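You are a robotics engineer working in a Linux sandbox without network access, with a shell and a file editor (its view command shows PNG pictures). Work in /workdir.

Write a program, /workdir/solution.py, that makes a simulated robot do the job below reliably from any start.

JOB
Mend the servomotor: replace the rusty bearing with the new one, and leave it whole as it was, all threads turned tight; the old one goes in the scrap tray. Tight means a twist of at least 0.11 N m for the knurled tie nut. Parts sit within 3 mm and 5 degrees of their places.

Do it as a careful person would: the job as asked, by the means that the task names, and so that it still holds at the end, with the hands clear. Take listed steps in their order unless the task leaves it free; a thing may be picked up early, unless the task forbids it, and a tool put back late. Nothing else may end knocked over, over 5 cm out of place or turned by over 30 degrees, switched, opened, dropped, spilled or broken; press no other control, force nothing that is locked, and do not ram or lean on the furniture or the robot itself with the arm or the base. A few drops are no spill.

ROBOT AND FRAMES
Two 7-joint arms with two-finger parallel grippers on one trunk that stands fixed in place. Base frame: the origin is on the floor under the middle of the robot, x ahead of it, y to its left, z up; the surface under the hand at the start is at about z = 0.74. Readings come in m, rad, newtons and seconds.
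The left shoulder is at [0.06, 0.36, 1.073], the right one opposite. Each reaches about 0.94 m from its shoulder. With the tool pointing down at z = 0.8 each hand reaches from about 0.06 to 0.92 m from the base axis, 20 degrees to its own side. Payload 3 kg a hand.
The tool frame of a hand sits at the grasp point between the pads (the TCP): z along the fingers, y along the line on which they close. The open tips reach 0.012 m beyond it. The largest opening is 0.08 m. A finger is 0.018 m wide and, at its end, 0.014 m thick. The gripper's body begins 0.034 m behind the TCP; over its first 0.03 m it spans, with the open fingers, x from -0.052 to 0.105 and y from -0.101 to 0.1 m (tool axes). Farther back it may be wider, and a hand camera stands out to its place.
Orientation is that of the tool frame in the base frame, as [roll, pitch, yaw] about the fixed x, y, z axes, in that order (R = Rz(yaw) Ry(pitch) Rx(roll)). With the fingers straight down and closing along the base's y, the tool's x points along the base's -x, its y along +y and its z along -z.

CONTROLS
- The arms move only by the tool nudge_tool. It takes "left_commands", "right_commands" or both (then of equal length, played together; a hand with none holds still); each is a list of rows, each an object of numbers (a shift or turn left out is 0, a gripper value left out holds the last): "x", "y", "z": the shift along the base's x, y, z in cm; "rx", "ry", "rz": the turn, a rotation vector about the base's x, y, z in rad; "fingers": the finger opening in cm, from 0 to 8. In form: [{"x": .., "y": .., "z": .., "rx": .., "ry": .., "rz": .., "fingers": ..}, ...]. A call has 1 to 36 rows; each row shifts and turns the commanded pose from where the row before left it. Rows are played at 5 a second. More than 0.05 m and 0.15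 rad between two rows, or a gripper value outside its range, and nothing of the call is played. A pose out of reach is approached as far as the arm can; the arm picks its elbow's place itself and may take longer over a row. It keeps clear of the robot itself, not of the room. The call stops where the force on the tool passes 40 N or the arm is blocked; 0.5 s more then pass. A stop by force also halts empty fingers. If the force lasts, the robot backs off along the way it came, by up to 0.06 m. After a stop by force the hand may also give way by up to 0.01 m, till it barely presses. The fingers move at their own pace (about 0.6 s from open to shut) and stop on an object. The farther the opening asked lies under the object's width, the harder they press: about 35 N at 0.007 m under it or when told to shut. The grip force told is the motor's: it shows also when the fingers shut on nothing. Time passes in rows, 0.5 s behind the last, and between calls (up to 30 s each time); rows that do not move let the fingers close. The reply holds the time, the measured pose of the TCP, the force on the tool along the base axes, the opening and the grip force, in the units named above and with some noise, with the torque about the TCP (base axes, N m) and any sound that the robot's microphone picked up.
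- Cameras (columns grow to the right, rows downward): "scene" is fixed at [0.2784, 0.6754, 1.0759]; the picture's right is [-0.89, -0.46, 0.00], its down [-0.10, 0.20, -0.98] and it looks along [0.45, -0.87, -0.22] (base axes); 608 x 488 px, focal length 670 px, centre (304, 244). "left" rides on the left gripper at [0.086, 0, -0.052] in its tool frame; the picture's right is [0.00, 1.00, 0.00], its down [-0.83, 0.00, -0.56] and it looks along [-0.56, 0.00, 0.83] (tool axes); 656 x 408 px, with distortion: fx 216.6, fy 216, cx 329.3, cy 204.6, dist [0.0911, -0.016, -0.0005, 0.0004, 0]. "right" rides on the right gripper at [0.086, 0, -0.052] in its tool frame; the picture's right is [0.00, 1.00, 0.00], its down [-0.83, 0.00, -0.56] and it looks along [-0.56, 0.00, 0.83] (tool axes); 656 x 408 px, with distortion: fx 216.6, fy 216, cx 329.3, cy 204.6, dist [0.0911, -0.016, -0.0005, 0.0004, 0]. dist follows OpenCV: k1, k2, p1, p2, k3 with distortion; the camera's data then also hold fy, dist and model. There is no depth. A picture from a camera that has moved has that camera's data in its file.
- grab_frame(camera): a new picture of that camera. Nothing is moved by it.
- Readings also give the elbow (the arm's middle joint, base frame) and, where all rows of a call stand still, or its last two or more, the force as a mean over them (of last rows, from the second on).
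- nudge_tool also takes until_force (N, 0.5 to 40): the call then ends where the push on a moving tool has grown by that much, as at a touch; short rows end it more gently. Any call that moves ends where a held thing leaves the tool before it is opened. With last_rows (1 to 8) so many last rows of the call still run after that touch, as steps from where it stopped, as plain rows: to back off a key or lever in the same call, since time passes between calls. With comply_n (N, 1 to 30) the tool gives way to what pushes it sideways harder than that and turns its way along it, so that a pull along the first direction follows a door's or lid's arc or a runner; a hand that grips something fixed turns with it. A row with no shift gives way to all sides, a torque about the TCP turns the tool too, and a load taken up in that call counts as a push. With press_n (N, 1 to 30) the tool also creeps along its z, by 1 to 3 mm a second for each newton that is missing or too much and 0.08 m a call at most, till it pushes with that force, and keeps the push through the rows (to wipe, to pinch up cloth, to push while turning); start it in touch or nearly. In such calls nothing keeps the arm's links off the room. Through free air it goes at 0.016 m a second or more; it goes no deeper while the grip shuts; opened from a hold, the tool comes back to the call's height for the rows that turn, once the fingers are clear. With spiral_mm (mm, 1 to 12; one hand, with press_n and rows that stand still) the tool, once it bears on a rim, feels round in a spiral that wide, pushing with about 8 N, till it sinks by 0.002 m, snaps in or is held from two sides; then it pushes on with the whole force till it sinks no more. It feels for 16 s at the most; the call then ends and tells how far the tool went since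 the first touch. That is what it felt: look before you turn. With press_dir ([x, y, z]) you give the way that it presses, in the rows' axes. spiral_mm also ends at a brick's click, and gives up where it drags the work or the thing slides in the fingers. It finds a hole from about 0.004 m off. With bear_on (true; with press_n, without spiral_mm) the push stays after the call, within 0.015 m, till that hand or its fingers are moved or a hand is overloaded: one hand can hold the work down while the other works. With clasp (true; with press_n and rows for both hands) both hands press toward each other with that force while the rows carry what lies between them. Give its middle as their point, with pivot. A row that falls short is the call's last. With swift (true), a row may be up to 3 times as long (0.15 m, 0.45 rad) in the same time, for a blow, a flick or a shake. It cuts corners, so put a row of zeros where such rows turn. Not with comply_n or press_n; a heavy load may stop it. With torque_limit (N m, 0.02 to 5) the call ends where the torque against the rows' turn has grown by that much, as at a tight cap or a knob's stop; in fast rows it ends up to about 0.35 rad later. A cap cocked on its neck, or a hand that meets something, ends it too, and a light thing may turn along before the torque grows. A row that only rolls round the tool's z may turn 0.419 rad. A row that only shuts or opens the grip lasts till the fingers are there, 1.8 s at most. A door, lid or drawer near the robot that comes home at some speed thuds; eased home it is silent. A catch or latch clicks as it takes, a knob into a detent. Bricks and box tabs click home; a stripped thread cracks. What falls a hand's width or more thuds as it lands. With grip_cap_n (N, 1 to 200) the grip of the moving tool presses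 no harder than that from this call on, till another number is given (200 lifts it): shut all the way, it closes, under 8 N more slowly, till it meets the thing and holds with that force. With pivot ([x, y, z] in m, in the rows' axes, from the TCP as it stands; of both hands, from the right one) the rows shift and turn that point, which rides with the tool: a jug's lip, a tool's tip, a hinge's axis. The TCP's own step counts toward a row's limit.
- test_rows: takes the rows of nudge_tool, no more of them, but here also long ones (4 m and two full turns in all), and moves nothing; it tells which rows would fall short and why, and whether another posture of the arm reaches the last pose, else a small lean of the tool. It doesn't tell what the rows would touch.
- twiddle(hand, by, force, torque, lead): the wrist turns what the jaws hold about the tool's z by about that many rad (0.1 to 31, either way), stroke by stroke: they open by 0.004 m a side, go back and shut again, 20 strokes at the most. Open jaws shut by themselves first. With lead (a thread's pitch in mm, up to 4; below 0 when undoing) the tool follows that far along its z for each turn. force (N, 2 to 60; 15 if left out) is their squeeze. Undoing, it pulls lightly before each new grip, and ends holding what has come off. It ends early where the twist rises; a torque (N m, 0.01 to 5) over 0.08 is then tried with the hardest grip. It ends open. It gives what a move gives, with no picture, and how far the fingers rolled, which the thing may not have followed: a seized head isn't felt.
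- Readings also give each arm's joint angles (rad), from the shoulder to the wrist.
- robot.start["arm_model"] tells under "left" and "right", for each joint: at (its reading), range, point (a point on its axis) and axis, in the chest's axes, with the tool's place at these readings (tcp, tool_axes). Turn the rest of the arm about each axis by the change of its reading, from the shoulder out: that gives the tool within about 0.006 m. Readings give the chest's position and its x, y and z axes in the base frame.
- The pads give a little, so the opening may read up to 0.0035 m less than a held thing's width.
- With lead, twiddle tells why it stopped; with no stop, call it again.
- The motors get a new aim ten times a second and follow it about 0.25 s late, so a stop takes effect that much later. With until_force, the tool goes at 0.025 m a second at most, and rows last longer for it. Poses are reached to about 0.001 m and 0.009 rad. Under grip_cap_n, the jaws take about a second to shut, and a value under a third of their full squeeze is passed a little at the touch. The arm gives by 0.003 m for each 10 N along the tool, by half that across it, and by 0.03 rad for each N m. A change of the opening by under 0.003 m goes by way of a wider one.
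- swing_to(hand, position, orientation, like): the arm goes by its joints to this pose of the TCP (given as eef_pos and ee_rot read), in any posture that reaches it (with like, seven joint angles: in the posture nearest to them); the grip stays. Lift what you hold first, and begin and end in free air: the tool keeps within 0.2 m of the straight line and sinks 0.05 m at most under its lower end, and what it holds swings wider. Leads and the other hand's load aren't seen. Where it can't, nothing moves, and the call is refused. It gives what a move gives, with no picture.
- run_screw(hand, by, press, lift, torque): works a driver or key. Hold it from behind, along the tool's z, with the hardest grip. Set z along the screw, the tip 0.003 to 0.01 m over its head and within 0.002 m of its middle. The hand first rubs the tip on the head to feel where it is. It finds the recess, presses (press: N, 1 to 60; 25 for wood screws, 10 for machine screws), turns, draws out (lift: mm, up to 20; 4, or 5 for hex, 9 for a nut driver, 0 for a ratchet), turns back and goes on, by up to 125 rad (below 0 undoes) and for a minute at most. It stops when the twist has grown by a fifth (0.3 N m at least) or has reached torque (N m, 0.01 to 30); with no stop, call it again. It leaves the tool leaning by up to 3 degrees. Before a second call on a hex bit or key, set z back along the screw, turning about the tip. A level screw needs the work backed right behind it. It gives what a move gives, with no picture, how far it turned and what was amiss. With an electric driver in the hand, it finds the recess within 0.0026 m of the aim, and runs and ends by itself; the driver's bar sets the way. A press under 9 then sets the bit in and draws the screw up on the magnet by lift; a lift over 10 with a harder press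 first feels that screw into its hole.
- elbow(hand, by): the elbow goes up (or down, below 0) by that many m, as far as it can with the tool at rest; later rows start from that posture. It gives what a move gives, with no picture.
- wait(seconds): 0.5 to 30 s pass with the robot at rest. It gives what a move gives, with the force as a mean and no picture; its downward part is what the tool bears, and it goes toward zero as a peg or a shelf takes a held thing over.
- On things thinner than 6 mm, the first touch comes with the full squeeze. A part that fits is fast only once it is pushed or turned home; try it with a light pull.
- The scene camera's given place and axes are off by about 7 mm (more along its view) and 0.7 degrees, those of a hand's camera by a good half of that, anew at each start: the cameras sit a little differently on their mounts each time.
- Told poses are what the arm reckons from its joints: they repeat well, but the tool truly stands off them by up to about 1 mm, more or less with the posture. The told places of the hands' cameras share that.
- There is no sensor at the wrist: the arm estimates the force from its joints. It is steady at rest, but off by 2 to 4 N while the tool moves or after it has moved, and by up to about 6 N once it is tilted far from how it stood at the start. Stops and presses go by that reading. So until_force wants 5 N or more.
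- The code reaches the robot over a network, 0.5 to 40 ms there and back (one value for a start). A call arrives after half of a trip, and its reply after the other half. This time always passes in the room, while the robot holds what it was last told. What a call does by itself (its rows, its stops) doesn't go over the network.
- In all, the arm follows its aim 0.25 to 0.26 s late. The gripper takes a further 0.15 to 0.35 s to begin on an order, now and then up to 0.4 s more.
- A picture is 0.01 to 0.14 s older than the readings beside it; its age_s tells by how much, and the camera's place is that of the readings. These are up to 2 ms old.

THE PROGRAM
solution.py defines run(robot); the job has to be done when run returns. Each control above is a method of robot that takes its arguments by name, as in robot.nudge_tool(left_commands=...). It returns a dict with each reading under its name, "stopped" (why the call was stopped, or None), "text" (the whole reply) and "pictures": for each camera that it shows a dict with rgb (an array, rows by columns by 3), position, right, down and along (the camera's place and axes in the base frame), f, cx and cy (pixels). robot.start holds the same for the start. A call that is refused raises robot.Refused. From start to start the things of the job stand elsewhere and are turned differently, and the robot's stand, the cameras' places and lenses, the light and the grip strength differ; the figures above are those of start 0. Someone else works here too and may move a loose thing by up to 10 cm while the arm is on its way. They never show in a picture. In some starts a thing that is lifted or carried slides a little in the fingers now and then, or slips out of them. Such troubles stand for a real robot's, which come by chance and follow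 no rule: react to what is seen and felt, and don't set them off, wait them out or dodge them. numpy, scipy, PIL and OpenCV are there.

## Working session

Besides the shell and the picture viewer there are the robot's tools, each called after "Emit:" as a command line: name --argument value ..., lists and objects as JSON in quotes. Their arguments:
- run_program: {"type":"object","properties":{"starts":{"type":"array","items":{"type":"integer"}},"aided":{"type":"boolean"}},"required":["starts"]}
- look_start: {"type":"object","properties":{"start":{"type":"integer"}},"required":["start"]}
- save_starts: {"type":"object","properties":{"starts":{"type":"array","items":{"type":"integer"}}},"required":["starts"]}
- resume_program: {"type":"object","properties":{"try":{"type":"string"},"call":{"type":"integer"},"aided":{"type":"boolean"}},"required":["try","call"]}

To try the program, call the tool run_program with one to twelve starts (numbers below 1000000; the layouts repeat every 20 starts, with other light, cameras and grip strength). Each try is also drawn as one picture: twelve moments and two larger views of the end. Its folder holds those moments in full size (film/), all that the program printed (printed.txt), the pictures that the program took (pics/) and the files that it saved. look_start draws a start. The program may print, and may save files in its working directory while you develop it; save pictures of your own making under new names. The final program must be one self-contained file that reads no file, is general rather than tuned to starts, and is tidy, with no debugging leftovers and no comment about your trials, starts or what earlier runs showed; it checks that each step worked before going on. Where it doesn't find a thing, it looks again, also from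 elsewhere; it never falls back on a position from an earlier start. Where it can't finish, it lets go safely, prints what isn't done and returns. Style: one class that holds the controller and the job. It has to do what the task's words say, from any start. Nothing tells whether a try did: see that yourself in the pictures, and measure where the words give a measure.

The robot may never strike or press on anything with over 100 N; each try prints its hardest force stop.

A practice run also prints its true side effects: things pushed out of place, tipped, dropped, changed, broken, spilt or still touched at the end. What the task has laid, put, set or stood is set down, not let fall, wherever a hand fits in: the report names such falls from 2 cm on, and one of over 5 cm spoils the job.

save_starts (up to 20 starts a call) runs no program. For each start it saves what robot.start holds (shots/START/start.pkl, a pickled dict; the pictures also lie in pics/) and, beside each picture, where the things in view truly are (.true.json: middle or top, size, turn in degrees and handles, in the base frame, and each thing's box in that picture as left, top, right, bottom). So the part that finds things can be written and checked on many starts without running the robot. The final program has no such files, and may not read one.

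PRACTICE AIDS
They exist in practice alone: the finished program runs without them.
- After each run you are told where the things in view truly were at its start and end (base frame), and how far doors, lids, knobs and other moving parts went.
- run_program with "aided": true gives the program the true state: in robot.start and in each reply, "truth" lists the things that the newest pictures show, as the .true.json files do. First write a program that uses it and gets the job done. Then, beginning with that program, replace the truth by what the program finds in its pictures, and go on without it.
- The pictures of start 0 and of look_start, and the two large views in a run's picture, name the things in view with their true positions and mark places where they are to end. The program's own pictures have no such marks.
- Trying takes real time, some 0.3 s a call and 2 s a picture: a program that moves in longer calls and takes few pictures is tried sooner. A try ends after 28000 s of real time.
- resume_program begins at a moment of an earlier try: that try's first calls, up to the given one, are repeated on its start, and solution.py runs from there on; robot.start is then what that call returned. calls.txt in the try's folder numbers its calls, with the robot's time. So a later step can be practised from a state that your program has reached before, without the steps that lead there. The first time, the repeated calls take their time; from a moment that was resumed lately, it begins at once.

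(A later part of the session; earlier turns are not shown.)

```bash
cd /workdir && cat dev/p1.py
```

```text
"""Replaces the rusty bearing of the servomotor, guided by the hand cameras and by touch.

Poses are 4 x 4 matrices in the base frame. Every thing is a list of upright rounded boxes in mm, given as
(x, y, half length, half width, corner radius, bottom, top); a box without height is a mark on a face.
The edges of these boxes are fitted to the pictures, and the same boxes tell where the fingers have room.
"""
import math

import cv2
import numpy as np
from scipy.spatial.transform import Rotation

MM = 0.001
UP = np.array([0.0, 0.0, 1.0])


def disc(radius, bottom, top=None, x=0.0, y=0.0):
    return x, y, radius, radius, radius, bottom, bottom if top is None else top


def placed(position, turn=(0.0, 0.0, 0.0)):
    pose = np.eye(4)
    pose[:3, :3], pose[:3, 3] = Rotation.from_euler('xyz', turn).as_matrix(), position
    return pose


def hand_pose(position, yaw, pitch):
    """The tool points down; a positive pitch raises the side of the camera."""
    return placed(position, (0, math.pi + pitch, yaw))


def shifted(pose, shift):
    return placed(shift) @ pose


def to_world(pose, points):
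    return points @ pose[:3, :3].T + pose[:3, 3]


def to_local(pose, points):
    return (points - pose[:3, 3]) @ pose[:3, :3]


def heading(pose):
    return math.atan2(-pose[0, 1], pose[1, 1])


def tilt(pose):
    return math.acos(np.clip(pose[2, 2], -1, 1))


def wrap(angle, middle=0.0, period=2 * math.pi):
    return middle + (angle - middle + period / 2) % period - period / 2


def grid(radius, step, heights=(0.0,)):
    ticks = step * np.arange(-round(radius / step), round(radius / step) + 1)
    return np.array([(x, y, z) for x in ticks for y in ticks for z in heights if math.hypot(x, y) < 1.05 * radius])


STUDS = ((-23.5, 23.5), (23.5, -23.5))
NUT = [disc(8.4, -3.5, 9.5), disc(5, -9.5, -3.5), disc(2.4, 9.5), disc(2.4, -9.5)]
SHAPES = {
    'stand': [(0, 0, 70.5, 55.5, 0.5, 0, 14.5), (0, 0, 29, 29, 3, 14.5, 28.5), (0, 0, 28.8, 28.8, 3, 28.5, 62),
              disc(20, 62), disc(6, 62, 66), disc(4, 66, 87.5), disc(3.2, 87.5, 102), disc(2.3, 103),
              *(disc(2.5, 62, 90, x, y) for x, y in STUDS)],
    'board': [(0, 0, 110, 110, 0.5, 0, 9), disc(10, 9, 21, -70, 70), disc(4, 21, 21, -70, 70),
              *(disc(6, 9, 15, x, -60) for x in (-70, 0, 70)), *(disc(3.8, 15, 21, x, -60) for x in (-70, 0, 70)),
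              *(disc(2.2, 9, 14, x, y) for x, y in ((70, -4), (0, 0), (-70, 0)))],
    'tray': [(0, 0, 52, 42, 0.5, 0, 4), *((x, 0, 1.5, 45, 0.2, 0, 24) for x in (-53.5, 53.5)),
             *((0, y, 55, 1.5, 0.2, 0, 24) for y in (-43.5, 43.5))],
    'pulley': [disc(10, -9, 9), disc(10, -3), disc(3.2, 9), disc(3.2, -9)],
    'first nut': NUT,
    'second nut': NUT,
    'cap': [(0, 0, 29, 29, 3, -10, 10), disc(16.6, 10, 11.5), disc(5.2, 11.5),
            *(disc(2.6, z, z, x, y) for x in (-23.5, 23.5) for y in (-23.5, 23.5) for z in (-10, 10)), disc(11.2, -10)],
    'spacer': [disc(8, -3, 3), disc(4.2, 3), disc(4.2, -3)],
    'rusty bearing': [disc(11, -3.5, 3.5), disc(4.1, 3.5), disc(4.1, -3.5)],
    'new bearing': [disc(11, -3.5, 3.5), *(disc(r, z) for r in (4.1, 6.2, 9) for z in (-3.5, 3.5))],
}
FURNITURE = ('stand', 'board', 'tray')
NUTS = ('first nut', 'second nut')

# The middle of each part on the whole motor, in mm in the frame of the stand.
SEATS = {'rusty bearing': (0, 0, 69.5), 'new bearing': (0, 0, 69.5), 'spacer': (0, 0, 76), 'cap': (0, 0, 72),
         'first nut': (*STUDS[0], 91.5), 'second nut': (*STUDS[1], 91.5), 'pulley': (0, 0, 97)}

# Colours as the logarithms of red over green, blue over green and brightness, relative to the green mat.
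MAT, WOOD, RED, STEEL, BRASS = (0, 0, 0), (0.39, -0.21, -0.1), (1.2, 0.03, -0.45), (0.25, 0.08, 0), (0.42, -0.58, -0.3)
COLOURS = {'stand': STEEL, 'board': WOOD, 'tray': RED, 'pulley': RED,
           'first nut': BRASS, 'second nut': BRASS, 'cap': STEEL, 'spacer': STEEL,
           'rusty bearing': (0.6, -0.1, -1.0), 'new bearing': (0.1, 0.3, -0.2)}

# For each part in mm: how high over its middle the tool grips it, and the width that the fingers then read.
GRIPS = {'pulley': (6, 19), 'first nut': (7.5, 16), 'second nut': (7.5, 16), 'cap': (6, 57.7), 'spacer': (10.2, 14.6),
         'rusty bearing': (6.5, 20.5), 'new bearing': (6, 20.5)}

# Places on the board, in mm in its frame: the middle of the new bearing on its peg, and where the parts are laid.
SPARE = (70, -60, 18.5)
PARKING = {'pulley': (35, -30), 'first nut': (-35, -25), 'second nut': (-35, 30), 'cap': (45, 55), 'spacer': (0, -90)}

TIPS = 0.012             # from the tool's point to the finger tips
SHAFT_TOP, STUD_TOP, MOTOR_TOP = 0.103, 0.090, 0.106
THREAD = 0.005           # from a loose nut on its stud down to the cap
THREAD_TURN = 43.0       # radians over that way
TRAVEL = 0.145           # height of the tool over the table on its ways
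WRIST = (-3.23, 1.66)    # range of the last joint, less a margin
REACH = 0.79             # from a shoulder, seen from above
LEAN, STEEP = 0.42, 0.87  # most pitch for setting down, and the pitch for gripping a part that has fallen over
TRIES = 5


class MotorRepair:
    def __init__(self, robot):
        self.robot, self.state = robot, robot.start
        self.table = 0.74
        self.mount = {'left': np.zeros(6), 'right': np.zeros(6)}
        self.mat = {}
        self.poses = {}
        self.fitted = {'rusty bearing', 'spacer', 'cap', 'pulley', *NUTS}
        self.lost = {}
        self.held, self.grasp = None, np.eye(4)
        self.bumps = []
        self.undone = dict.fromkeys(NUTS, 0.0)
        self.aim = {}
        for self.hand in ('right', 'left'):
            self.resync()

    # ---- Readings and the model of the work place

    @property
    def side(self):
        return 1 if self.hand == 'left' else -1

    def read(self, key):
        return self.state[f'{self.hand}_{key}']

    def tool(self):
        return placed(self.read('eef_pos'), self.read('ee_rot'))

    def seat(self, name):
        return self.poses['stand'] @ placed(np.array(SEATS[name]) * MM)

    def where(self, name):
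        if name == self.held:
            return self.tool() @ self.grasp
        return self.seat(name) if name in self.fitted else self.poses[name]

    def shape(self, name):
        """The boxes of a thing; those of the stand include the parts that are on the motor."""
        boxes = list(SHAPES[name])
        for part in sorted(self.fitted) if name == 'stand' else ():
            u, v, w = SEATS[part]
            boxes += [(x + u, y + v, a, b, r, bottom + w, top + w) for x, y, a, b, r, bottom, top in SHAPES[part]]
        return boxes

    def things(self, *without):
        """Shape and pose of all that is known to stand on the table."""
        return [(self.shape(name), pose) for name, pose in self.poses.items() if name not in without]

    @staticmethod
    def extent(name):
        """Radius of a part, and the height of its middle over its foot."""
        return SHAPES[name][0][2] * MM, -min(box[5] for box in SHAPES[name]) * MM

    @staticmethod
    def clearance(points, things):
        """The distance from each point to the nearest box, below zero inside of one."""
        nearest = np.full(points.shape[:-1], 1.0)
        for boxes, pose in things:
            u, v, w = np.moveaxis(to_local(pose, points) / MM, -1, 0)
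            for x, y, a, b, r, bottom, top in boxes:
                if top > bottom:
                    du, dv = abs(u - x) - a + r, abs(v - y) - b + r
                    side = np.hypot(du.clip(0), dv.clip(0)) + np.maximum(du, dv).clip(None, 0) - r
                    over = np.maximum(bottom - w, w - top)
                    gap = np.hypot(side.clip(0), over.clip(0)) + np.maximum(side, over).clip(None, 0)
                    nearest = np.minimum(nearest, gap * MM)
        return nearest

    def floor(self, points):
        """The height of the broad face that a thing lies on at each of these places."""
        heights = np.full(points.shape[:-1], self.table)
        for name in FURNITURE:
            u, v, _ = np.moveaxis(to_local(self.poses[name], points) / MM, -1, 0)
            for x, y, a, b, _, _, top in self.shape(name):
                if min(a, b) > 25:
                    heights = np.maximum(heights, self.table + top * MM * (abs(u - x) < a) * (abs(v - y) < b))
        return heights

    # ---- Pictures

    def make_view(self, picture):
        image = cv2.GaussianBlur(picture['rgb'].astype(np.float32), (0, 0), 0.8)
        red, green, blue = np.moveaxis(np.log(image + 8), -1, 0)
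        colour = np.dstack([red - green, blue - green, np.log(image.mean(2) + 8)])
        if self.hand not in self.mat:
            greenish = (colour[..., 0] < -0.08) & (colour[..., 1] < 0.05)
            self.mat[self.hand] = np.median(colour[greenish | ~greenish.any()], 0)
        half = self.read('grip_width') / 2 / MM
        fingers = [(0, side * (half + b - 1), a, b, 0, bottom, top) for side in (-1, 1)
                   for a, b, bottom, top in ((10, 9, -12, 13), (13, 15, -45, -8))]
        blockers = [(fingers, self.tool())] + ([(SHAPES[self.held], self.where(self.held))] if self.held else [])
        return {'hand': self.hand, 'image': image, 'colour': colour - self.mat[self.hand], 'blockers': blockers,
                'eye': np.array(picture['position']), 'axes': np.array([picture[k] for k in ('right', 'down', 'along')]),
                'focal': np.array([picture['f'], picture.get('fy', picture['f'])]),
                'centre': np.array([picture['cx'], picture['cy']]), 'dist': picture.get('dist', [0.0] * 5)}

    def camera(self, view, mount=None):
        """Place and axes of the camera, corrected by the way it sits on its mount."""
        mount = self.mount[view['hand']] if mount is None else mount
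        return view['eye'] + mount[:3] @ view['axes'], Rotation.from_rotvec(-mount[3:]).as_matrix() @ view['axes']

    def project(self, view, points, mount=None):
        eye, axes = self.camera(view, mount)
        ray = (points - eye) @ axes.T
        depth = np.maximum(ray[..., 2], MM)
        x, y = np.clip(ray[..., 0] / depth, -1.8, 1.8), np.clip(ray[..., 1] / depth, -1.2, 1.2)
        k1, k2, p1, p2, k3 = view['dist']
        r2 = x * x + y * y
        gain = 1 + r2 * (k1 + r2 * (k2 + r2 * k3))
        bent = np.stack([x * gain + 2 * p1 * x * y + p2 * (r2 + 2 * x * x),
                         y * gain + 2 * p2 * x * y + p1 * (r2 + 2 * y * y)], -1)
        return view['centre'] + view['focal'] * bent

    def visible(self, view, points, things):
        """Which points lie in the picture and are hidden neither by these things nor by the hand."""
        pixels = self.project(view, points)
        seen = np.all((pixels > 3) & (pixels < np.array(view['image'].shape[1::-1]) - 4), 1)
        angle = np.arange(24) * math.pi / 12
        sides = np.c_[np.cos(angle), np.sin(angle)]
        normals = np.r_[np.c_[sides, 0 * angle], [UP, -UP]]
        eye = self.camera(view)[0]
        for boxes, pose in [*things, *view['blockers']]:
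            start, end = to_local(pose, points) / MM, to_local(pose, eye) / MM
            height, rate = start @ normals.T, (end - start) @ normals.T + 1e-9
            for x, y, a, b, r, bottom, top in boxes:
                if top > bottom:
                    limit = np.r_[sides @ (x, y) + abs(sides) @ (a - r, b - r) + r, top, -bottom] - 0.2
                    crossing = (limit - height) / rate
                    seen &= np.where(rate < 0, crossing, 0).max(1) >= np.where(rate > 0, crossing, 1).min(1)
        return seen

    def outline(self, view, boxes, pose, others):
        """Visible points on the edges of a shape: in its own frame, in the picture, and the edges' normals there."""
        eye = to_local(pose, self.camera(view)[0]) / MM
        points, tangents = [], []
        for x, y, a, b, r, bottom, top in boxes:
            if a == r:
                angle = np.linspace(0, 2 * math.pi, int(12 + 3 * r), endpoint=False)
                rim, along = r * np.c_[np.cos(angle), np.sin(angle)], np.c_[-np.sin(angle), np.cos(angle)]
            else:
                u, v = (np.linspace(r + 1 - half, half - r - 1, int(half / 2))[:, None] for half in (a, b))
                rim = np.concatenate([np.r_[u * (1, 0) + (0, s * b), v * (0, 1) + (s * a, 0)] for s in (-1, 1)])
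                along = np.tile(np.repeat(np.eye(2), (len(u), len(v)), 0), (2, 1))
            for z in sorted({bottom, top}):
                points.append(np.c_[rim + (x, y), np.full(len(rim), z)])
                tangents.append(np.c_[along, np.zeros(len(rim))])
            distance = math.hypot(eye[0] - x, eye[1] - y)
            if a == r and top - bottom > 3 and distance > 1.5 * r:
                z = np.arange(bottom + 1, top, 2.0)[:, None]
                for side in (-1, 1):
                    angle = math.atan2(eye[1] - y, eye[0] - x) + side * math.acos(r / distance)
                    points.append(z * UP + (x + r * math.cos(angle), y + r * math.sin(angle), 0))
                    tangents.append(0 * z + UP)
        points, tangents = np.concatenate(points) * MM, np.concatenate(tangents)
        seen = self.visible(view, to_world(pose, points), [(boxes, pose), *others])
        points, tangents = points[seen], tangents[seen]
        pixels = self.project(view, to_world(pose, points))
        step = self.project(view, to_world(pose, points + 1e-4 * tangents)) - pixels
        return points, pixels, step[:, ::-1] * (1, -1) / (np.linalg.norm(step, axis=1, keepdims=True) + 1e-12)

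    @staticmethod
    def nearest_edges(view, pixels, normals, reach):
        """For each pixel, the best edge within reach along its normal, and how distinct it is."""
        steps = np.arange(-reach - 1, reach + 1.01, 0.5)
        line = (pixels[:, None] + normals[:, None] * steps[:, None]).astype(np.float32)
        aside = (normals[:, None, ::-1] * (1, -1)).astype(np.float32)
        profile = np.mean([cv2.remap(view['image'], line + k * aside, None, cv2.INTER_LINEAR,
                                     borderMode=cv2.BORDER_REPLICATE) for k in (-1, 0, 1)], 0)
        slope = np.linalg.norm(profile[:, 2:] - profile[:, :-2], axis=2) / (profile.mean((1, 2))[:, None] + 30)
        before, peak, after = slope[:, :-2], slope[:, 1:-1], slope[:, 2:]
        merit = np.sqrt(peak) * (peak > before) * (peak >= after) * np.exp(-(steps[2:-2] / reach) ** 2)
        best = np.arange(len(pixels)), merit.argmax(1)
        fraction = np.clip((after - before)[best] / ((2 * peak - before - after)[best] + 1e-6), -1, 1)
        shift = steps[2:-2][best[1]] + 0.25 * fraction
        return pixels + normals * shift[:, None], (merit[best] > 0) * np.clip((peak[best] - 0.025) / 0.08, 0, 1)

    def fit(self, views, boxes, start, spread, others=(), axes=np.eye(3), reaches=(4, 3, 2, 2)):
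        """Draws a shape onto the edges in the pictures. Returns its pose and the share of its edges that were met.

        spread tells how far it is expected to shift along and turn about the axes; six more numbers free the
        mount of the camera in the same way.
        """
        hand, mount = views[0]['hand'], self.mount[views[0]['hand']]
        spread = np.r_[spread, np.zeros(12 - len(spread))]
        free = (np.eye(12) * spread)[spread > 0]

        def moved(amount):
            change, pose = amount @ free, start.copy()
            pose[:3, 3] += axes @ change[:3]
            pose[:3, :3] = Rotation.from_rotvec(axes @ change[3:6]).as_matrix() @ start[:3, :3]
            return pose, mount + change[6:]

        def misses(amount):
            pose, new_mount = moved(amount)
            return np.concatenate([np.sum((self.project(view, to_world(pose, points), new_mount) - edges) * normals, 1)
                                   for view, points, normals, edges, _ in matches])

        amount = np.zeros(len(free))
        for reach in reaches:
            matches = []
            for view in views:
                points, pixels, normals = self.outline(view, boxes, moved(amount)[0], others)
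                if len(points) > 8:
                    matches.append((view, points, normals, *self.nearest_edges(view, pixels, normals, reach)))
            if not matches:
                return start, 0.0
            strength, miss = np.concatenate([match[4] for match in matches]), misses(amount)
            slopes = np.array([(misses(amount + 1e-3 * e) - miss) / 1e-3 for e in np.eye(len(free))]).T
            for _ in range(6):
                weighted = slopes.T * strength / (1 + (4 * miss / reach) ** 2) ** 2
                step = -np.linalg.solve(weighted @ slopes + np.eye(len(free)), weighted @ miss + amount)
                amount, miss = amount + step, miss + slopes @ step
            self.mount[hand] = moved(amount)[1]
        return moved(amount)[0], np.sum(strength * np.exp(-(miss / 0.9) ** 2)) / (len(miss) + 10 * len(views))

    @staticmethod
    def edge_maps(view):
        """How strong an edge each pixel lies on, for eight directions."""
        if 'edges' not in view:
            image = cv2.GaussianBlur(view['image'], (0, 0), 0.7)
            level = cv2.blur(image.mean(2), (7, 7)) + 30
            dx, dy = (cv2.Sobel(image, cv2.CV_32F, *order, scale=0.125) for order in ((1, 0), (0, 1)))
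            slopes = [np.linalg.norm(dx * math.cos(angle) + dy * math.sin(angle), axis=2) / level
                      for angle in np.arange(8) * math.pi / 8]
            edges = [1 - 0.06 / (0.06 + (slopes[i] - slopes[i - 4]).clip(0)) for i in range(8)]
            view['edges'] = np.array([cv2.GaussianBlur(e, (0, 0), 0.6) - 0.7 * cv2.blur(e, (11, 11)) for e in edges])
        return view['edges']

    def scan(self, view, boxes, pose, shifts, others=()):
        """Tries a shape at each of the shifts. Returns the pose that lies best on edges, and its score."""
        maps = self.edge_maps(view)
        points, _, normals = self.outline(view, boxes, pose, others)
        keep = slice(None, None, 1 + len(points) // 200)
        pixels = self.project(view, to_world(pose, points[keep]) + shifts[:, None])
        pixels = np.clip(np.rint(pixels), 0, np.array(maps.shape[:0:-1]) - 1).astype(int)
        direction = np.rint(np.arctan2(normals[keep, 1], normals[keep, 0]) * 8 / math.pi).astype(int) % 8
        score = maps[direction, pixels[..., 1], pixels[..., 0]].sum(1) / (len(direction) + 10)
        return shifted(pose, shifts[score.argmax()]), score.max()

    @staticmethod
    def likeness(view, name, pixels):
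        """From 0 where these pixels show mat, wood or tray to 1 where they show the thing's colour."""
        colour = cv2.remap(view['colour'], pixels.astype(np.float32), None, cv2.INTER_LINEAR)
        grounds = [ground for ground in (MAT, WOOD, RED) if ground != COLOURS[name]]
        own, *others = (np.linalg.norm((colour - c) * (1, 1, 0.2), axis=-1) for c in [COLOURS[name], *grounds])
        return 1 / (1 + (own / (np.min(others, 0) + 1e-6)) ** 2)

    def patches(self, view, name, radius, height):
        """Points at this height where the picture shows a patch of the thing's colour and size, the best first."""
        step, eye = radius / 5, self.camera(view)[0]
        reach = min(0.7, 40 * radius)
        x, y = np.meshgrid(np.arange(max(0.25, eye[0] - reach), min(0.92, eye[0] + reach), step),
                           np.arange(max(-0.6, eye[1] - reach), min(0.65, eye[1] + reach), step))
        points = np.dstack([x, y, 0 * x + height])
        alike = self.likeness(view, name, self.project(view, points))
        contrast = cv2.GaussianBlur(alike, (0, 0), 3) - cv2.GaussianBlur(alike, (0, 0), 7)
        peaks = (contrast == cv2.dilate(contrast, np.ones((9, 9)))) & (contrast > 0.03)
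        points = points[peaks][np.argsort(-contrast[peaks])]
        return points[self.visible(view, points, [])]

    def tint(self, view, name, pose):
        """How well a part's place has its colour, and how well the ring around that place has."""
        points, pixels, _ = self.outline(view, SHAPES[name][:1], pose, self.things(name))
        if len(points) < 10:
            return 0.0, 0.0
        middle, angle = self.project(view, pose[:3, 3]), np.arange(24) * math.pi / 12
        ring = middle + 1.3 * np.linalg.norm(pixels - middle, axis=1).max() * np.c_[np.cos(angle), np.sin(angle)]
        inside = self.project(view, to_world(pose, 0.75 * points))
        return self.likeness(view, name, inside[None]).mean(), self.likeness(view, name, ring[None]).mean()

    def spot_furniture(self, view, name):
        """The best match for the stand, the board or the tray anywhere in a picture."""
        radius, height, turns = {'stand': (0.035, 0.06, np.arange(0, 180, 6)), 'board': (0.11, 0.009, np.arange(0, 360, 4)),
                                 'tray': (0.05, 0.014, np.arange(0, 180, 6))}[name]
        boxes, trials = self.shape(name), []
        for x, y, _ in self.patches(view, name, radius, self.table + height)[:3]:
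            trials += [self.scan(view, boxes, placed((x, y, self.table), (0, 0, turn)), grid(0.03, 0.0025))
                       for turn in np.radians(turns)]
        trials.sort(key=lambda trial: -trial[1])
        fits = [self.fit([view], boxes, pose, (0.005, 0.005, 0.003, 0, 0, 0.05)) for pose, _ in trials[:8]]
        return max(fits, key=lambda fit: fit[1], default=(None, 0.0))

    def calibrate(self, views, pose):
        """Finds the camera's offset on its mount together with the stand, from views of the motor from all round."""
        boxes, seen = self.shape('stand'), []
        for view in views:
            rough = self.scan(view, boxes, pose, grid(0.016, MM, (-0.006, -0.002, 0.002, 0.006)))[0]
            seen.append(self.fit([view], boxes, rough, (0.005, 0.005, 0.005, 0, 0, 0.05))[0])
        effects = np.concatenate([np.c_[np.eye(3)[:, :2], -view['axes'].T] for view in views])
        solved = np.linalg.lstsq(effects, np.concatenate([p[:3, 3] - UP * self.table for p in seen]), rcond=None)[0]
        self.mount[self.hand] = self.mount[self.hand] + np.r_[solved[2:], 0, 0, 0]
        pose = placed((*solved[:2], self.table), (0, 0, heading(seen[0])))
        return self.fit(views, boxes, pose, (0.003, 0.003, 0, 0, 0, 0.03, *[0.004] * 3, *[0.01] * 3), reaches=(4, 3, 2, 2, 2))

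    def grounded(self, view, point, height):
        """The place on the line of sight through a point that is this high over the face beneath it."""
        eye = self.camera(view)[0]
        levels = np.arange(min(0.1, eye[2] - self.table - 0.03), -MM, -0.5 * MM) + self.table
        line = eye + np.outer((eye[2] - levels - height) / (eye[2] - point[2]), point - eye)
        floors = self.floor(line)
        first = np.argmax(floors > levels - 0.25 * MM)
        return np.r_[line[first, :2], floors[first] + height]

    def postures(self, name):
        """The ways a part can lie: its turn, and the height of its middle."""
        radius, height = self.extent(name)
        if name == 'cap':
            return [((roll, 0, turn), height) for roll in (0, math.pi) for turn in np.radians(range(0, 90, 10))]
        one_sided = name in ('pulley', *NUTS)
        standing = [((roll, 0, 0), height) for roll in (0, math.pi)[:1 + one_sided]]
        return standing + [((math.pi / 2, 0, turn), radius) for turn in np.radians(range(0, 180 + 180 * one_sided, 15))]

    def match(self, view, name, pose, spread):
        """Fits a thing near a pose. Returns the pose and how sure it is that the thing is there."""
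        pose, quality = self.fit([view], self.shape(name), pose, spread, self.things(name))
        return pose, quality if name in FURNITURE else math.sqrt(quality * self.tint(view, name, pose)[0])

    def spot_part(self, view, name, near):
        """The matches for a loose part anywhere in a picture and in any posture, the best first."""
        radius, found, others = self.extent(name)[0], [], self.things(name)
        points = self.patches(view, name, radius, self.table + 0.015)[:40]
        points = points[np.argsort(np.arange(len(points)) + 60 * np.linalg.norm(points[:, :2] - near[:2], axis=1))]
        points = [point for point in points if self.clearance(self.grounded(view, point, 0.008), others) > MM]
        for point in points[:8]:
            trials = [(*self.scan(view, SHAPES[name], placed(self.grounded(view, point, height), turn),
                                  grid(0.8 * radius, MM), others), height) for turn, height in self.postures(name)]
            fits = []
            for pose, _, height in sorted(trials, key=lambda trial: -trial[1])[:4]:
                pose[:3, 3] = self.grounded(view, pose[:3, 3], height)
                fits.append(self.match(view, name, pose, (0.002, 0.002, 0, 0, 0, 0.1)))
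            pose, score = max(fits, key=lambda fit: fit[1])
            if self.clearance(pose[:3, 3], others) > MM and self.visible(view, pose[None, :3, 3], others)[0]:
                found.append((pose, score - 0.3 * self.tint(view, name, pose)[1]))
        return sorted(found, key=lambda fit: -fit[1])

    def spot_on_motor(self, view, name):
        """The match for a part that has fallen back onto its shaft or stud, at any height."""
        seat = self.seat(name)
        raised = self.scan(view, SHAPES[name], seat, np.outer(np.arange(3, 30, 0.5) * MM, UP), self.things(name))[0]
        return max(((pose, self.match(view, name, pose, (0.0003, 0.0003, 0.0003))[1]) for pose in (seat, raised)),
                   key=lambda match: match[1])

    def teeth_up(self, view, pose):
        """The pulley's pose, turned over if need be so that its toothed end is on top of its smooth hub."""
        eye = to_local(pose, self.camera(view)[0])
        angle = math.atan2(eye[1], eye[0]) + np.linspace(-0.7, 0.7, 30)
        roughness = []
        for end in (1, -1):
            points = np.array([np.c_[10 * np.cos(angle), 10 * np.sin(angle), 0 * angle + end * z] for z in (4, 5, 6)])
            pixels = self.project(view, to_world(pose, points * MM)).astype(np.float32)
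            brightness = cv2.remap(view['colour'], pixels, None, cv2.INTER_LINEAR)[..., 2].mean(0)
            roughness.append(np.abs(np.diff(brightness, 2)).mean())
        return pose if roughness[0] > roughness[1] else pose @ placed((0, 0, 0), (math.pi, 0, 0))

    def see_grasp(self, view):
        """Measures how the held part sits between the pads; it can slide along them and turn about their axis."""
        boxes, tool = SHAPES[self.held], self.tool()
        bare = {**view, 'blockers': view['blockers'][:1]}
        slides = np.outer(np.arange(-3, 10, 0.5) * MM, tool[:3, 2])
        fits = []
        for turn in (0, -0.1, 0.1, -0.2, 0.2, -0.35, 0.35):
            grasp = placed(self.grasp[:3, 3], (0, turn, 0))
            grasp[:3, :3] = grasp[:3, :3] @ self.grasp[:3, :3]
            start = self.scan(bare, boxes, tool @ grasp, slides)[0]
            pose, quality = self.fit([bare], boxes, start, (0, 0, 0.001, 0, 0.02, 0), axes=tool[:3, :3], reaches=(3, 2, 2))
            fits.append((pose, quality - 0.15 * math.sqrt(abs(turn))))
        pose, quality = max(fits, key=lambda fit: fit[1])
        if quality > 0.25:
            self.grasp = np.linalg.inv(tool) @ pose
            view['blockers'][1] = boxes, pose
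```

```bash
cd /workdir && cat dev/p2.py
```

```text
    # ---- Moving a hand

    def call(self, control, **arguments):
        """Runs one control of the robot and notices when the held part is gone."""
        self.state = getattr(self.robot, control)(**arguments)
        name = self.held
        if name and self.read('grip_width') < GRIPS[name][1] * MM - 0.005:
            self.lose(name)
            self.resync()
            raise RuntimeError(f'the {name} slipped out of the fingers')

    def lose(self, name):
        """Notes that a part is no longer where the model has it."""
        self.lost[name], self.held = self.where(name), None
        self.fitted.discard(name)
        self.poses.pop(name, None)

    def resync(self):
        """Takes the measured pose for the commanded one, with the yaw counted the way the wrist is wound."""
        tool = self.tool()
        self.aim[self.hand] = {'position': tool[:3, 3], 'axes': tool[:3, :3], 'pitch': math.atan2(tool[2, 0], -tool[2, 2]),
                               'yaw': wrap(heading(tool), self.side * self.read('joint angles')[6])}

    def trim(self):
        """Lets the next move make up for what the hand at rest is off its aim."""
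        aim = self.aim[self.hand]
        error = self.tool()[:3, 3] - aim['position']
        aim['position'] = aim['position'] + error * (1.0 if np.linalg.norm(error) > 0.0015 else 0.5)

    def move(self, position=None, yaw=None, pitch=None, pace=0.04, rest=0, **options):
        """Moves in a straight line, pace metres a row. Returns False where a touch that was asked for ended it."""
        aim, tool = self.aim[self.hand], self.tool()
        position = aim['position'] if position is None else np.array(position, float)
        yaw, pitch = aim['yaw'] if yaw is None else yaw, aim['pitch'] if pitch is None else pitch
        if Rotation.from_matrix(tool[:3, :3] @ aim['axes'].T).magnitude() > 0.02:
            self.resync()
            aim = self.aim[self.hand]
        elif np.linalg.norm(tool[:3, 3] - aim['position']) > 0.002:
            aim['position'] = tool[:3, 3]
        shift, turn, nod, axes = position - aim['position'], yaw - aim['yaw'], pitch - aim['pitch'], aim['axes']
        skew = Rotation.from_matrix(axes @ hand_pose(0, aim['yaw'], aim['pitch'])[:3, :3].T).as_rotvec()
        only_rolls = np.abs([*shift[:2], *skew, pitch, nod]).max() < 1e-6 and abs(shift[2]) < 0.004
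        angle = math.hypot(turn, nod) + np.linalg.norm(skew)
        count = max(1, math.ceil(np.linalg.norm(shift) / pace), math.ceil(angle / (0.41 if only_rolls else 0.14)))
        rows = []
        for left in np.linspace(1, 0, count + 1)[1:]:
            before = axes
            axes = Rotation.from_rotvec(skew * left).as_matrix() @ hand_pose(0, yaw - turn * left, pitch - nod * left)[:3, :3]
            step = [*(100 * shift / count), *Rotation.from_matrix(axes @ before.T).as_rotvec()]
            rows.append(dict(zip(('x', 'y', 'z', 'rx', 'ry', 'rz'), map(float, step))))
        rows += [{'z': 0}] * rest
        self.aim[self.hand] = aim = {'position': position, 'axes': axes, 'pitch': pitch, 'yaw': yaw}
        guarded = 'until_force' in options or 'press_n' in options
        for first in range(0, len(rows), 36):
            self.call('nudge_tool', **{f'{self.hand}_commands': rows[first:first + 36]}, **options)
            if self.state['stopped'] and not guarded:
                self.resync()
                raise RuntimeError(f'the {self.hand} hand was stopped on its way')
            if self.state['stopped'] or 'press_n' in options:
                aim['position'] = np.r_[position[:2], self.read('eef_pos')[2]]
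            if self.state['stopped']:
                return False
        return True

    def height(self, z, **options):
        return self.move(np.r_[self.aim[self.hand]['position'][:2], z], **options)

    def grip(self, opening, force=200):
        self.call('nudge_tool', **{f'{self.hand}_commands': [{'fingers': 100 * opening}]}, grip_cap_n=force)
        return self.read('grip_width')

    def travel(self, position, yaw, pitch=0.0):
        """Goes to a pose by way of a height that is clear of everything on the table."""
        aim = self.aim[self.hand]
        level = self.table + TRAVEL + 0.1 * max(0, -pitch, -aim['pitch'])
        if aim['position'][2] < level - 0.002 and (np.linalg.norm(aim['position'][:2] - position[:2]) > 0.005
                                                   or math.hypot(yaw - aim['yaw'], pitch - aim['pitch']) > 0.05):
            self.height(level)
        if position[2] < level < self.aim[self.hand]['position'][2] + 0.002:
            self.move((*position[:2], level), yaw, pitch)
        self.move(position, yaw, pitch, rest=2)
        if np.linalg.norm(self.tool()[:3, 3] - position) > 0.01:
            raise RuntimeError(f'the {self.hand} hand does not reach that far')

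    def withdraw(self):
        self.travel(np.array([0.47, 0.4 * self.side, self.table + 0.27]), 0.0)

    def reaches(self, hand, position):
        return math.hypot(position[0] - 0.06, position[1] - (0.36 if hand == 'left' else -0.36)) < REACH

    def use_hand(self, position, wanted):
        """Changes to the wanted hand if it reaches the position, else to the other; the idle one moves aside."""
        other = 'left' if wanted == 'right' else 'right'
        hand = other if self.reaches(other, position) and not self.reaches(wanted, position) else wanted
        if hand != self.hand and not self.held:
            self.withdraw()
            self.hand = hand

    def wrist_span(self):
        """The lowest and the highest yaw that the wrist can roll to where it is."""
        zero = self.aim[self.hand]['yaw'] - self.side * self.read('joint angles')[6]
        return sorted(zero + self.side * limit for limit in WRIST)

    def look(self):
        picture = self.robot.grab_frame(camera=self.hand)['pictures'][self.hand]
        self.trim()
        return self.make_view(picture)

    # ---- Finding things

    def survey(self, name):
        """Searches for the stand, the board or the tray from high up; what lay on it is taken to have gone along."""
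        for x, y in ((0.5, 0.05), (0.5, 0.28), (0.5, -0.12), (0.62, 0.05), (0.4, 0.1)):
            self.travel(np.array([x, self.side * y, self.table + 0.3]), 0.0)
            pose, quality = self.spot_furniture(self.look(), name)
            if quality > 0.42:
                pose[2, 3] = self.table
                for part in set(self.poses) - set(FURNITURE) if name in self.poses else ():
                    if self.lies_on(part, name):
                        self.poses[part] = pose @ np.linalg.inv(self.poses[name]) @ self.poses[part]
                if name == 'stand' and name in self.poses and abs(wrap(heading(pose) - heading(self.poses[name]))) > math.pi / 2:
                    pose = pose @ placed((0, 0, 0), (0, 0, math.pi))
                self.poses[name] = pose
                return
        raise RuntimeError(f'the {name} is nowhere to be seen')

    def lies_on(self, name, furniture):
        return np.all(np.abs(to_local(self.poses[furniture], self.poses[name][:3, 3])[:2]) < np.array(SHAPES[furniture][0][2:4]) * MM)

    def track(self, view, name):
        """Measures a piece of furniture anew. Returns whether it still stands where it stood."""
        old = self.poses[name]
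        pose, quality = self.match(view, name, old, (0.002, 0.002, 0, 0, 0, 0.02))
        if quality < 0.45:
            start = self.scan(view, self.shape(name), old, grid(0.012, MM), self.things(name))[0]
            pose, quality = max((pose, quality), self.match(view, name, start, (0.002, 0.002, 0, 0, 0, 0.04)), key=lambda fit: fit[1])
        if quality < 0.3:
            self.survey(name)
            return False
        self.poses[name] = pose
        return np.linalg.norm(pose[:3, 3] - old[:3, 3]) < 0.004

    def learn_camera(self):
        """Looks at the whole motor from all round, to learn how the camera of this hand sits."""
        views = []
        for height, yaw in ((0.19, 0.0), (0.135, 1.0), (0.135, -0.5), (0.135, -2.0), (0.18, -3.0)):
            self.move(self.poses['stand'][:3, 3] + UP * height, self.side * yaw, 0.0, rest=2)
            views.append(self.look())
        pose, quality = self.calibrate(views, self.poses['stand'])
        if quality < 0.5:
            self.mount[self.hand] = np.zeros(6)
            raise RuntimeError('the motor is not seen clearly')
        self.poses['stand'] = pose
        return views

    def touch_pulley(self, force):
        """Puts the shut finger tips on the pulley and returns the height of its top."""
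        top = self.poses['stand'][:3, 3] + UP * MOTOR_TOP
        self.travel(top + UP * (TIPS + 0.022), 0.0)
        self.grip(0)
        touched = not self.height(top[2] + TIPS - 0.012, pace=0.002, until_force=force)
        height = self.read('eef_pos')[2] - TIPS - 0.0006
        self.height(self.table + TRAVEL)
        self.grip(0.08)
        if not touched:
            raise RuntimeError('the pulley is not felt')
        return height

    def set_up(self):
        """Finds the furniture, and brings both cameras and the table's height in line with the arms."""
        self.hand = 'right'
        self.withdraw()
        self.hand = 'left'
        self.grip(0.08)
        self.survey('stand')
        views = self.learn_camera()
        self.table = self.touch_pulley(6) - MOTOR_TOP
        self.poses['stand'] = self.calibrate(views, placed((*self.poses['stand'][:2, 3], self.table), (0, 0, heading(self.poses['stand']))))[0]
        for name in ('board', 'tray'):
            self.survey(name)
        self.poses['new bearing'] = self.poses['board'] @ placed(np.array(SPARE) * MM)
        self.withdraw()
        self.hand = 'right'
        self.grip(0.08)
        self.learn_camera()

    def hover(self, name, pose):
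        """Goes over a part, turned for gripping it, and takes a picture."""
        position, yaw, _, opening = self.plan_grip(name, pose)
        beside_motor = np.linalg.norm(pose[:2, 3] - self.poses['stand'][:2, 3]) < 0.15
        height = max(position[2] + 0.035, self.table + beside_motor * (MOTOR_TOP + TIPS + 0.005))
        if abs(self.read('grip_width') - opening) > 0.003:
            self.grip(opening)
        self.travel(np.r_[position[:2], height], yaw)
        return self.look()

    def find(self, name):
        """Ends with a hand over the part and returns its pose."""
        wanted = 'right' if name == 'rusty bearing' else 'left'
        if name in self.fitted:
            self.use_hand(self.seat(name)[:3, 3], wanted)
            if not self.track(self.hover(name, self.seat(name)), 'stand'):
                raise RuntimeError('the stand has been moved')
            return self.seat(name)
        if name in self.poses:
            pose = self.poses[name]
            self.use_hand(pose[:3, 3], wanted)
            view = self.hover(name, pose)
            start = self.scan(view, SHAPES[name], pose, grid(0.004, 0.0005), self.things(name))[0]
            seen, score = self.match(view, name, start, (0.002, 0.002, 0, 0, 0, 0.05))
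            if score > 0.6:
                self.poses[name] = seen
                return seen
            self.lose(name)
        return self.search(name, wanted)

    def search(self, name, wanted):
        """Looks for a part from where it was last seen outward, and checks each likely match from close by."""
        last = self.lost[name][:3, 3]
        stations = [np.array([x, y]) for x in (0.48, 0.66) for y in (-0.4, -0.22, -0.05, 0.12, 0.29, 0.46)]
        stations.sort(key=lambda station: np.linalg.norm(station - last[:2]))
        first = np.array([min(last[0], 0.72), last[1]])
        refuted = []
        for station, yaw in [(first, 0.0), (first, -1.6), *((s, 0.0) for s in stations), *((s, -1.6) for s in stations[:4])]:
            self.use_hand(station, wanted)
            self.travel(np.r_[station, self.table + 0.17], self.side * yaw)
            self.grip(0.08)
            view = self.look()
            matches = self.spot_part(view, name, last)[:2] + [self.spot_on_motor(view, name)]
            for pose, score in sorted(matches, key=lambda match: -match[1]):
                if score > 0.55 and pose[0, 3] < 0.8 and all(np.linalg.norm(pose[:2, 3] - p) > 0.01 for p in refuted):
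                    self.use_hand(pose[:3, 3], wanted)
                    view = self.hover(name, pose)
                    close = [match for match in self.spot_part(view, name, pose[:3, 3]) + [self.spot_on_motor(view, name)]
                             if match[1] > 0.6 and np.linalg.norm(match[0][:2, 3] - pose[:2, 3]) < 0.015]
                    if close:
                        pose = max(close, key=lambda match: match[1])[0]
                        if name == 'pulley':
                            pose = self.teeth_up(view, pose)
                        elif name == 'cap' and tilt(pose) < 0.5:
                            pose = placed(pose[:3, 3], (0, 0, wrap(heading(pose), heading(self.lost[name]), math.pi / 2)))
                        self.poses[name] = pose
                        del self.lost[name]
                        return pose
                    refuted.append(pose[:2, 3])
        raise RuntimeError(f'the {name} is nowhere to be seen')
```

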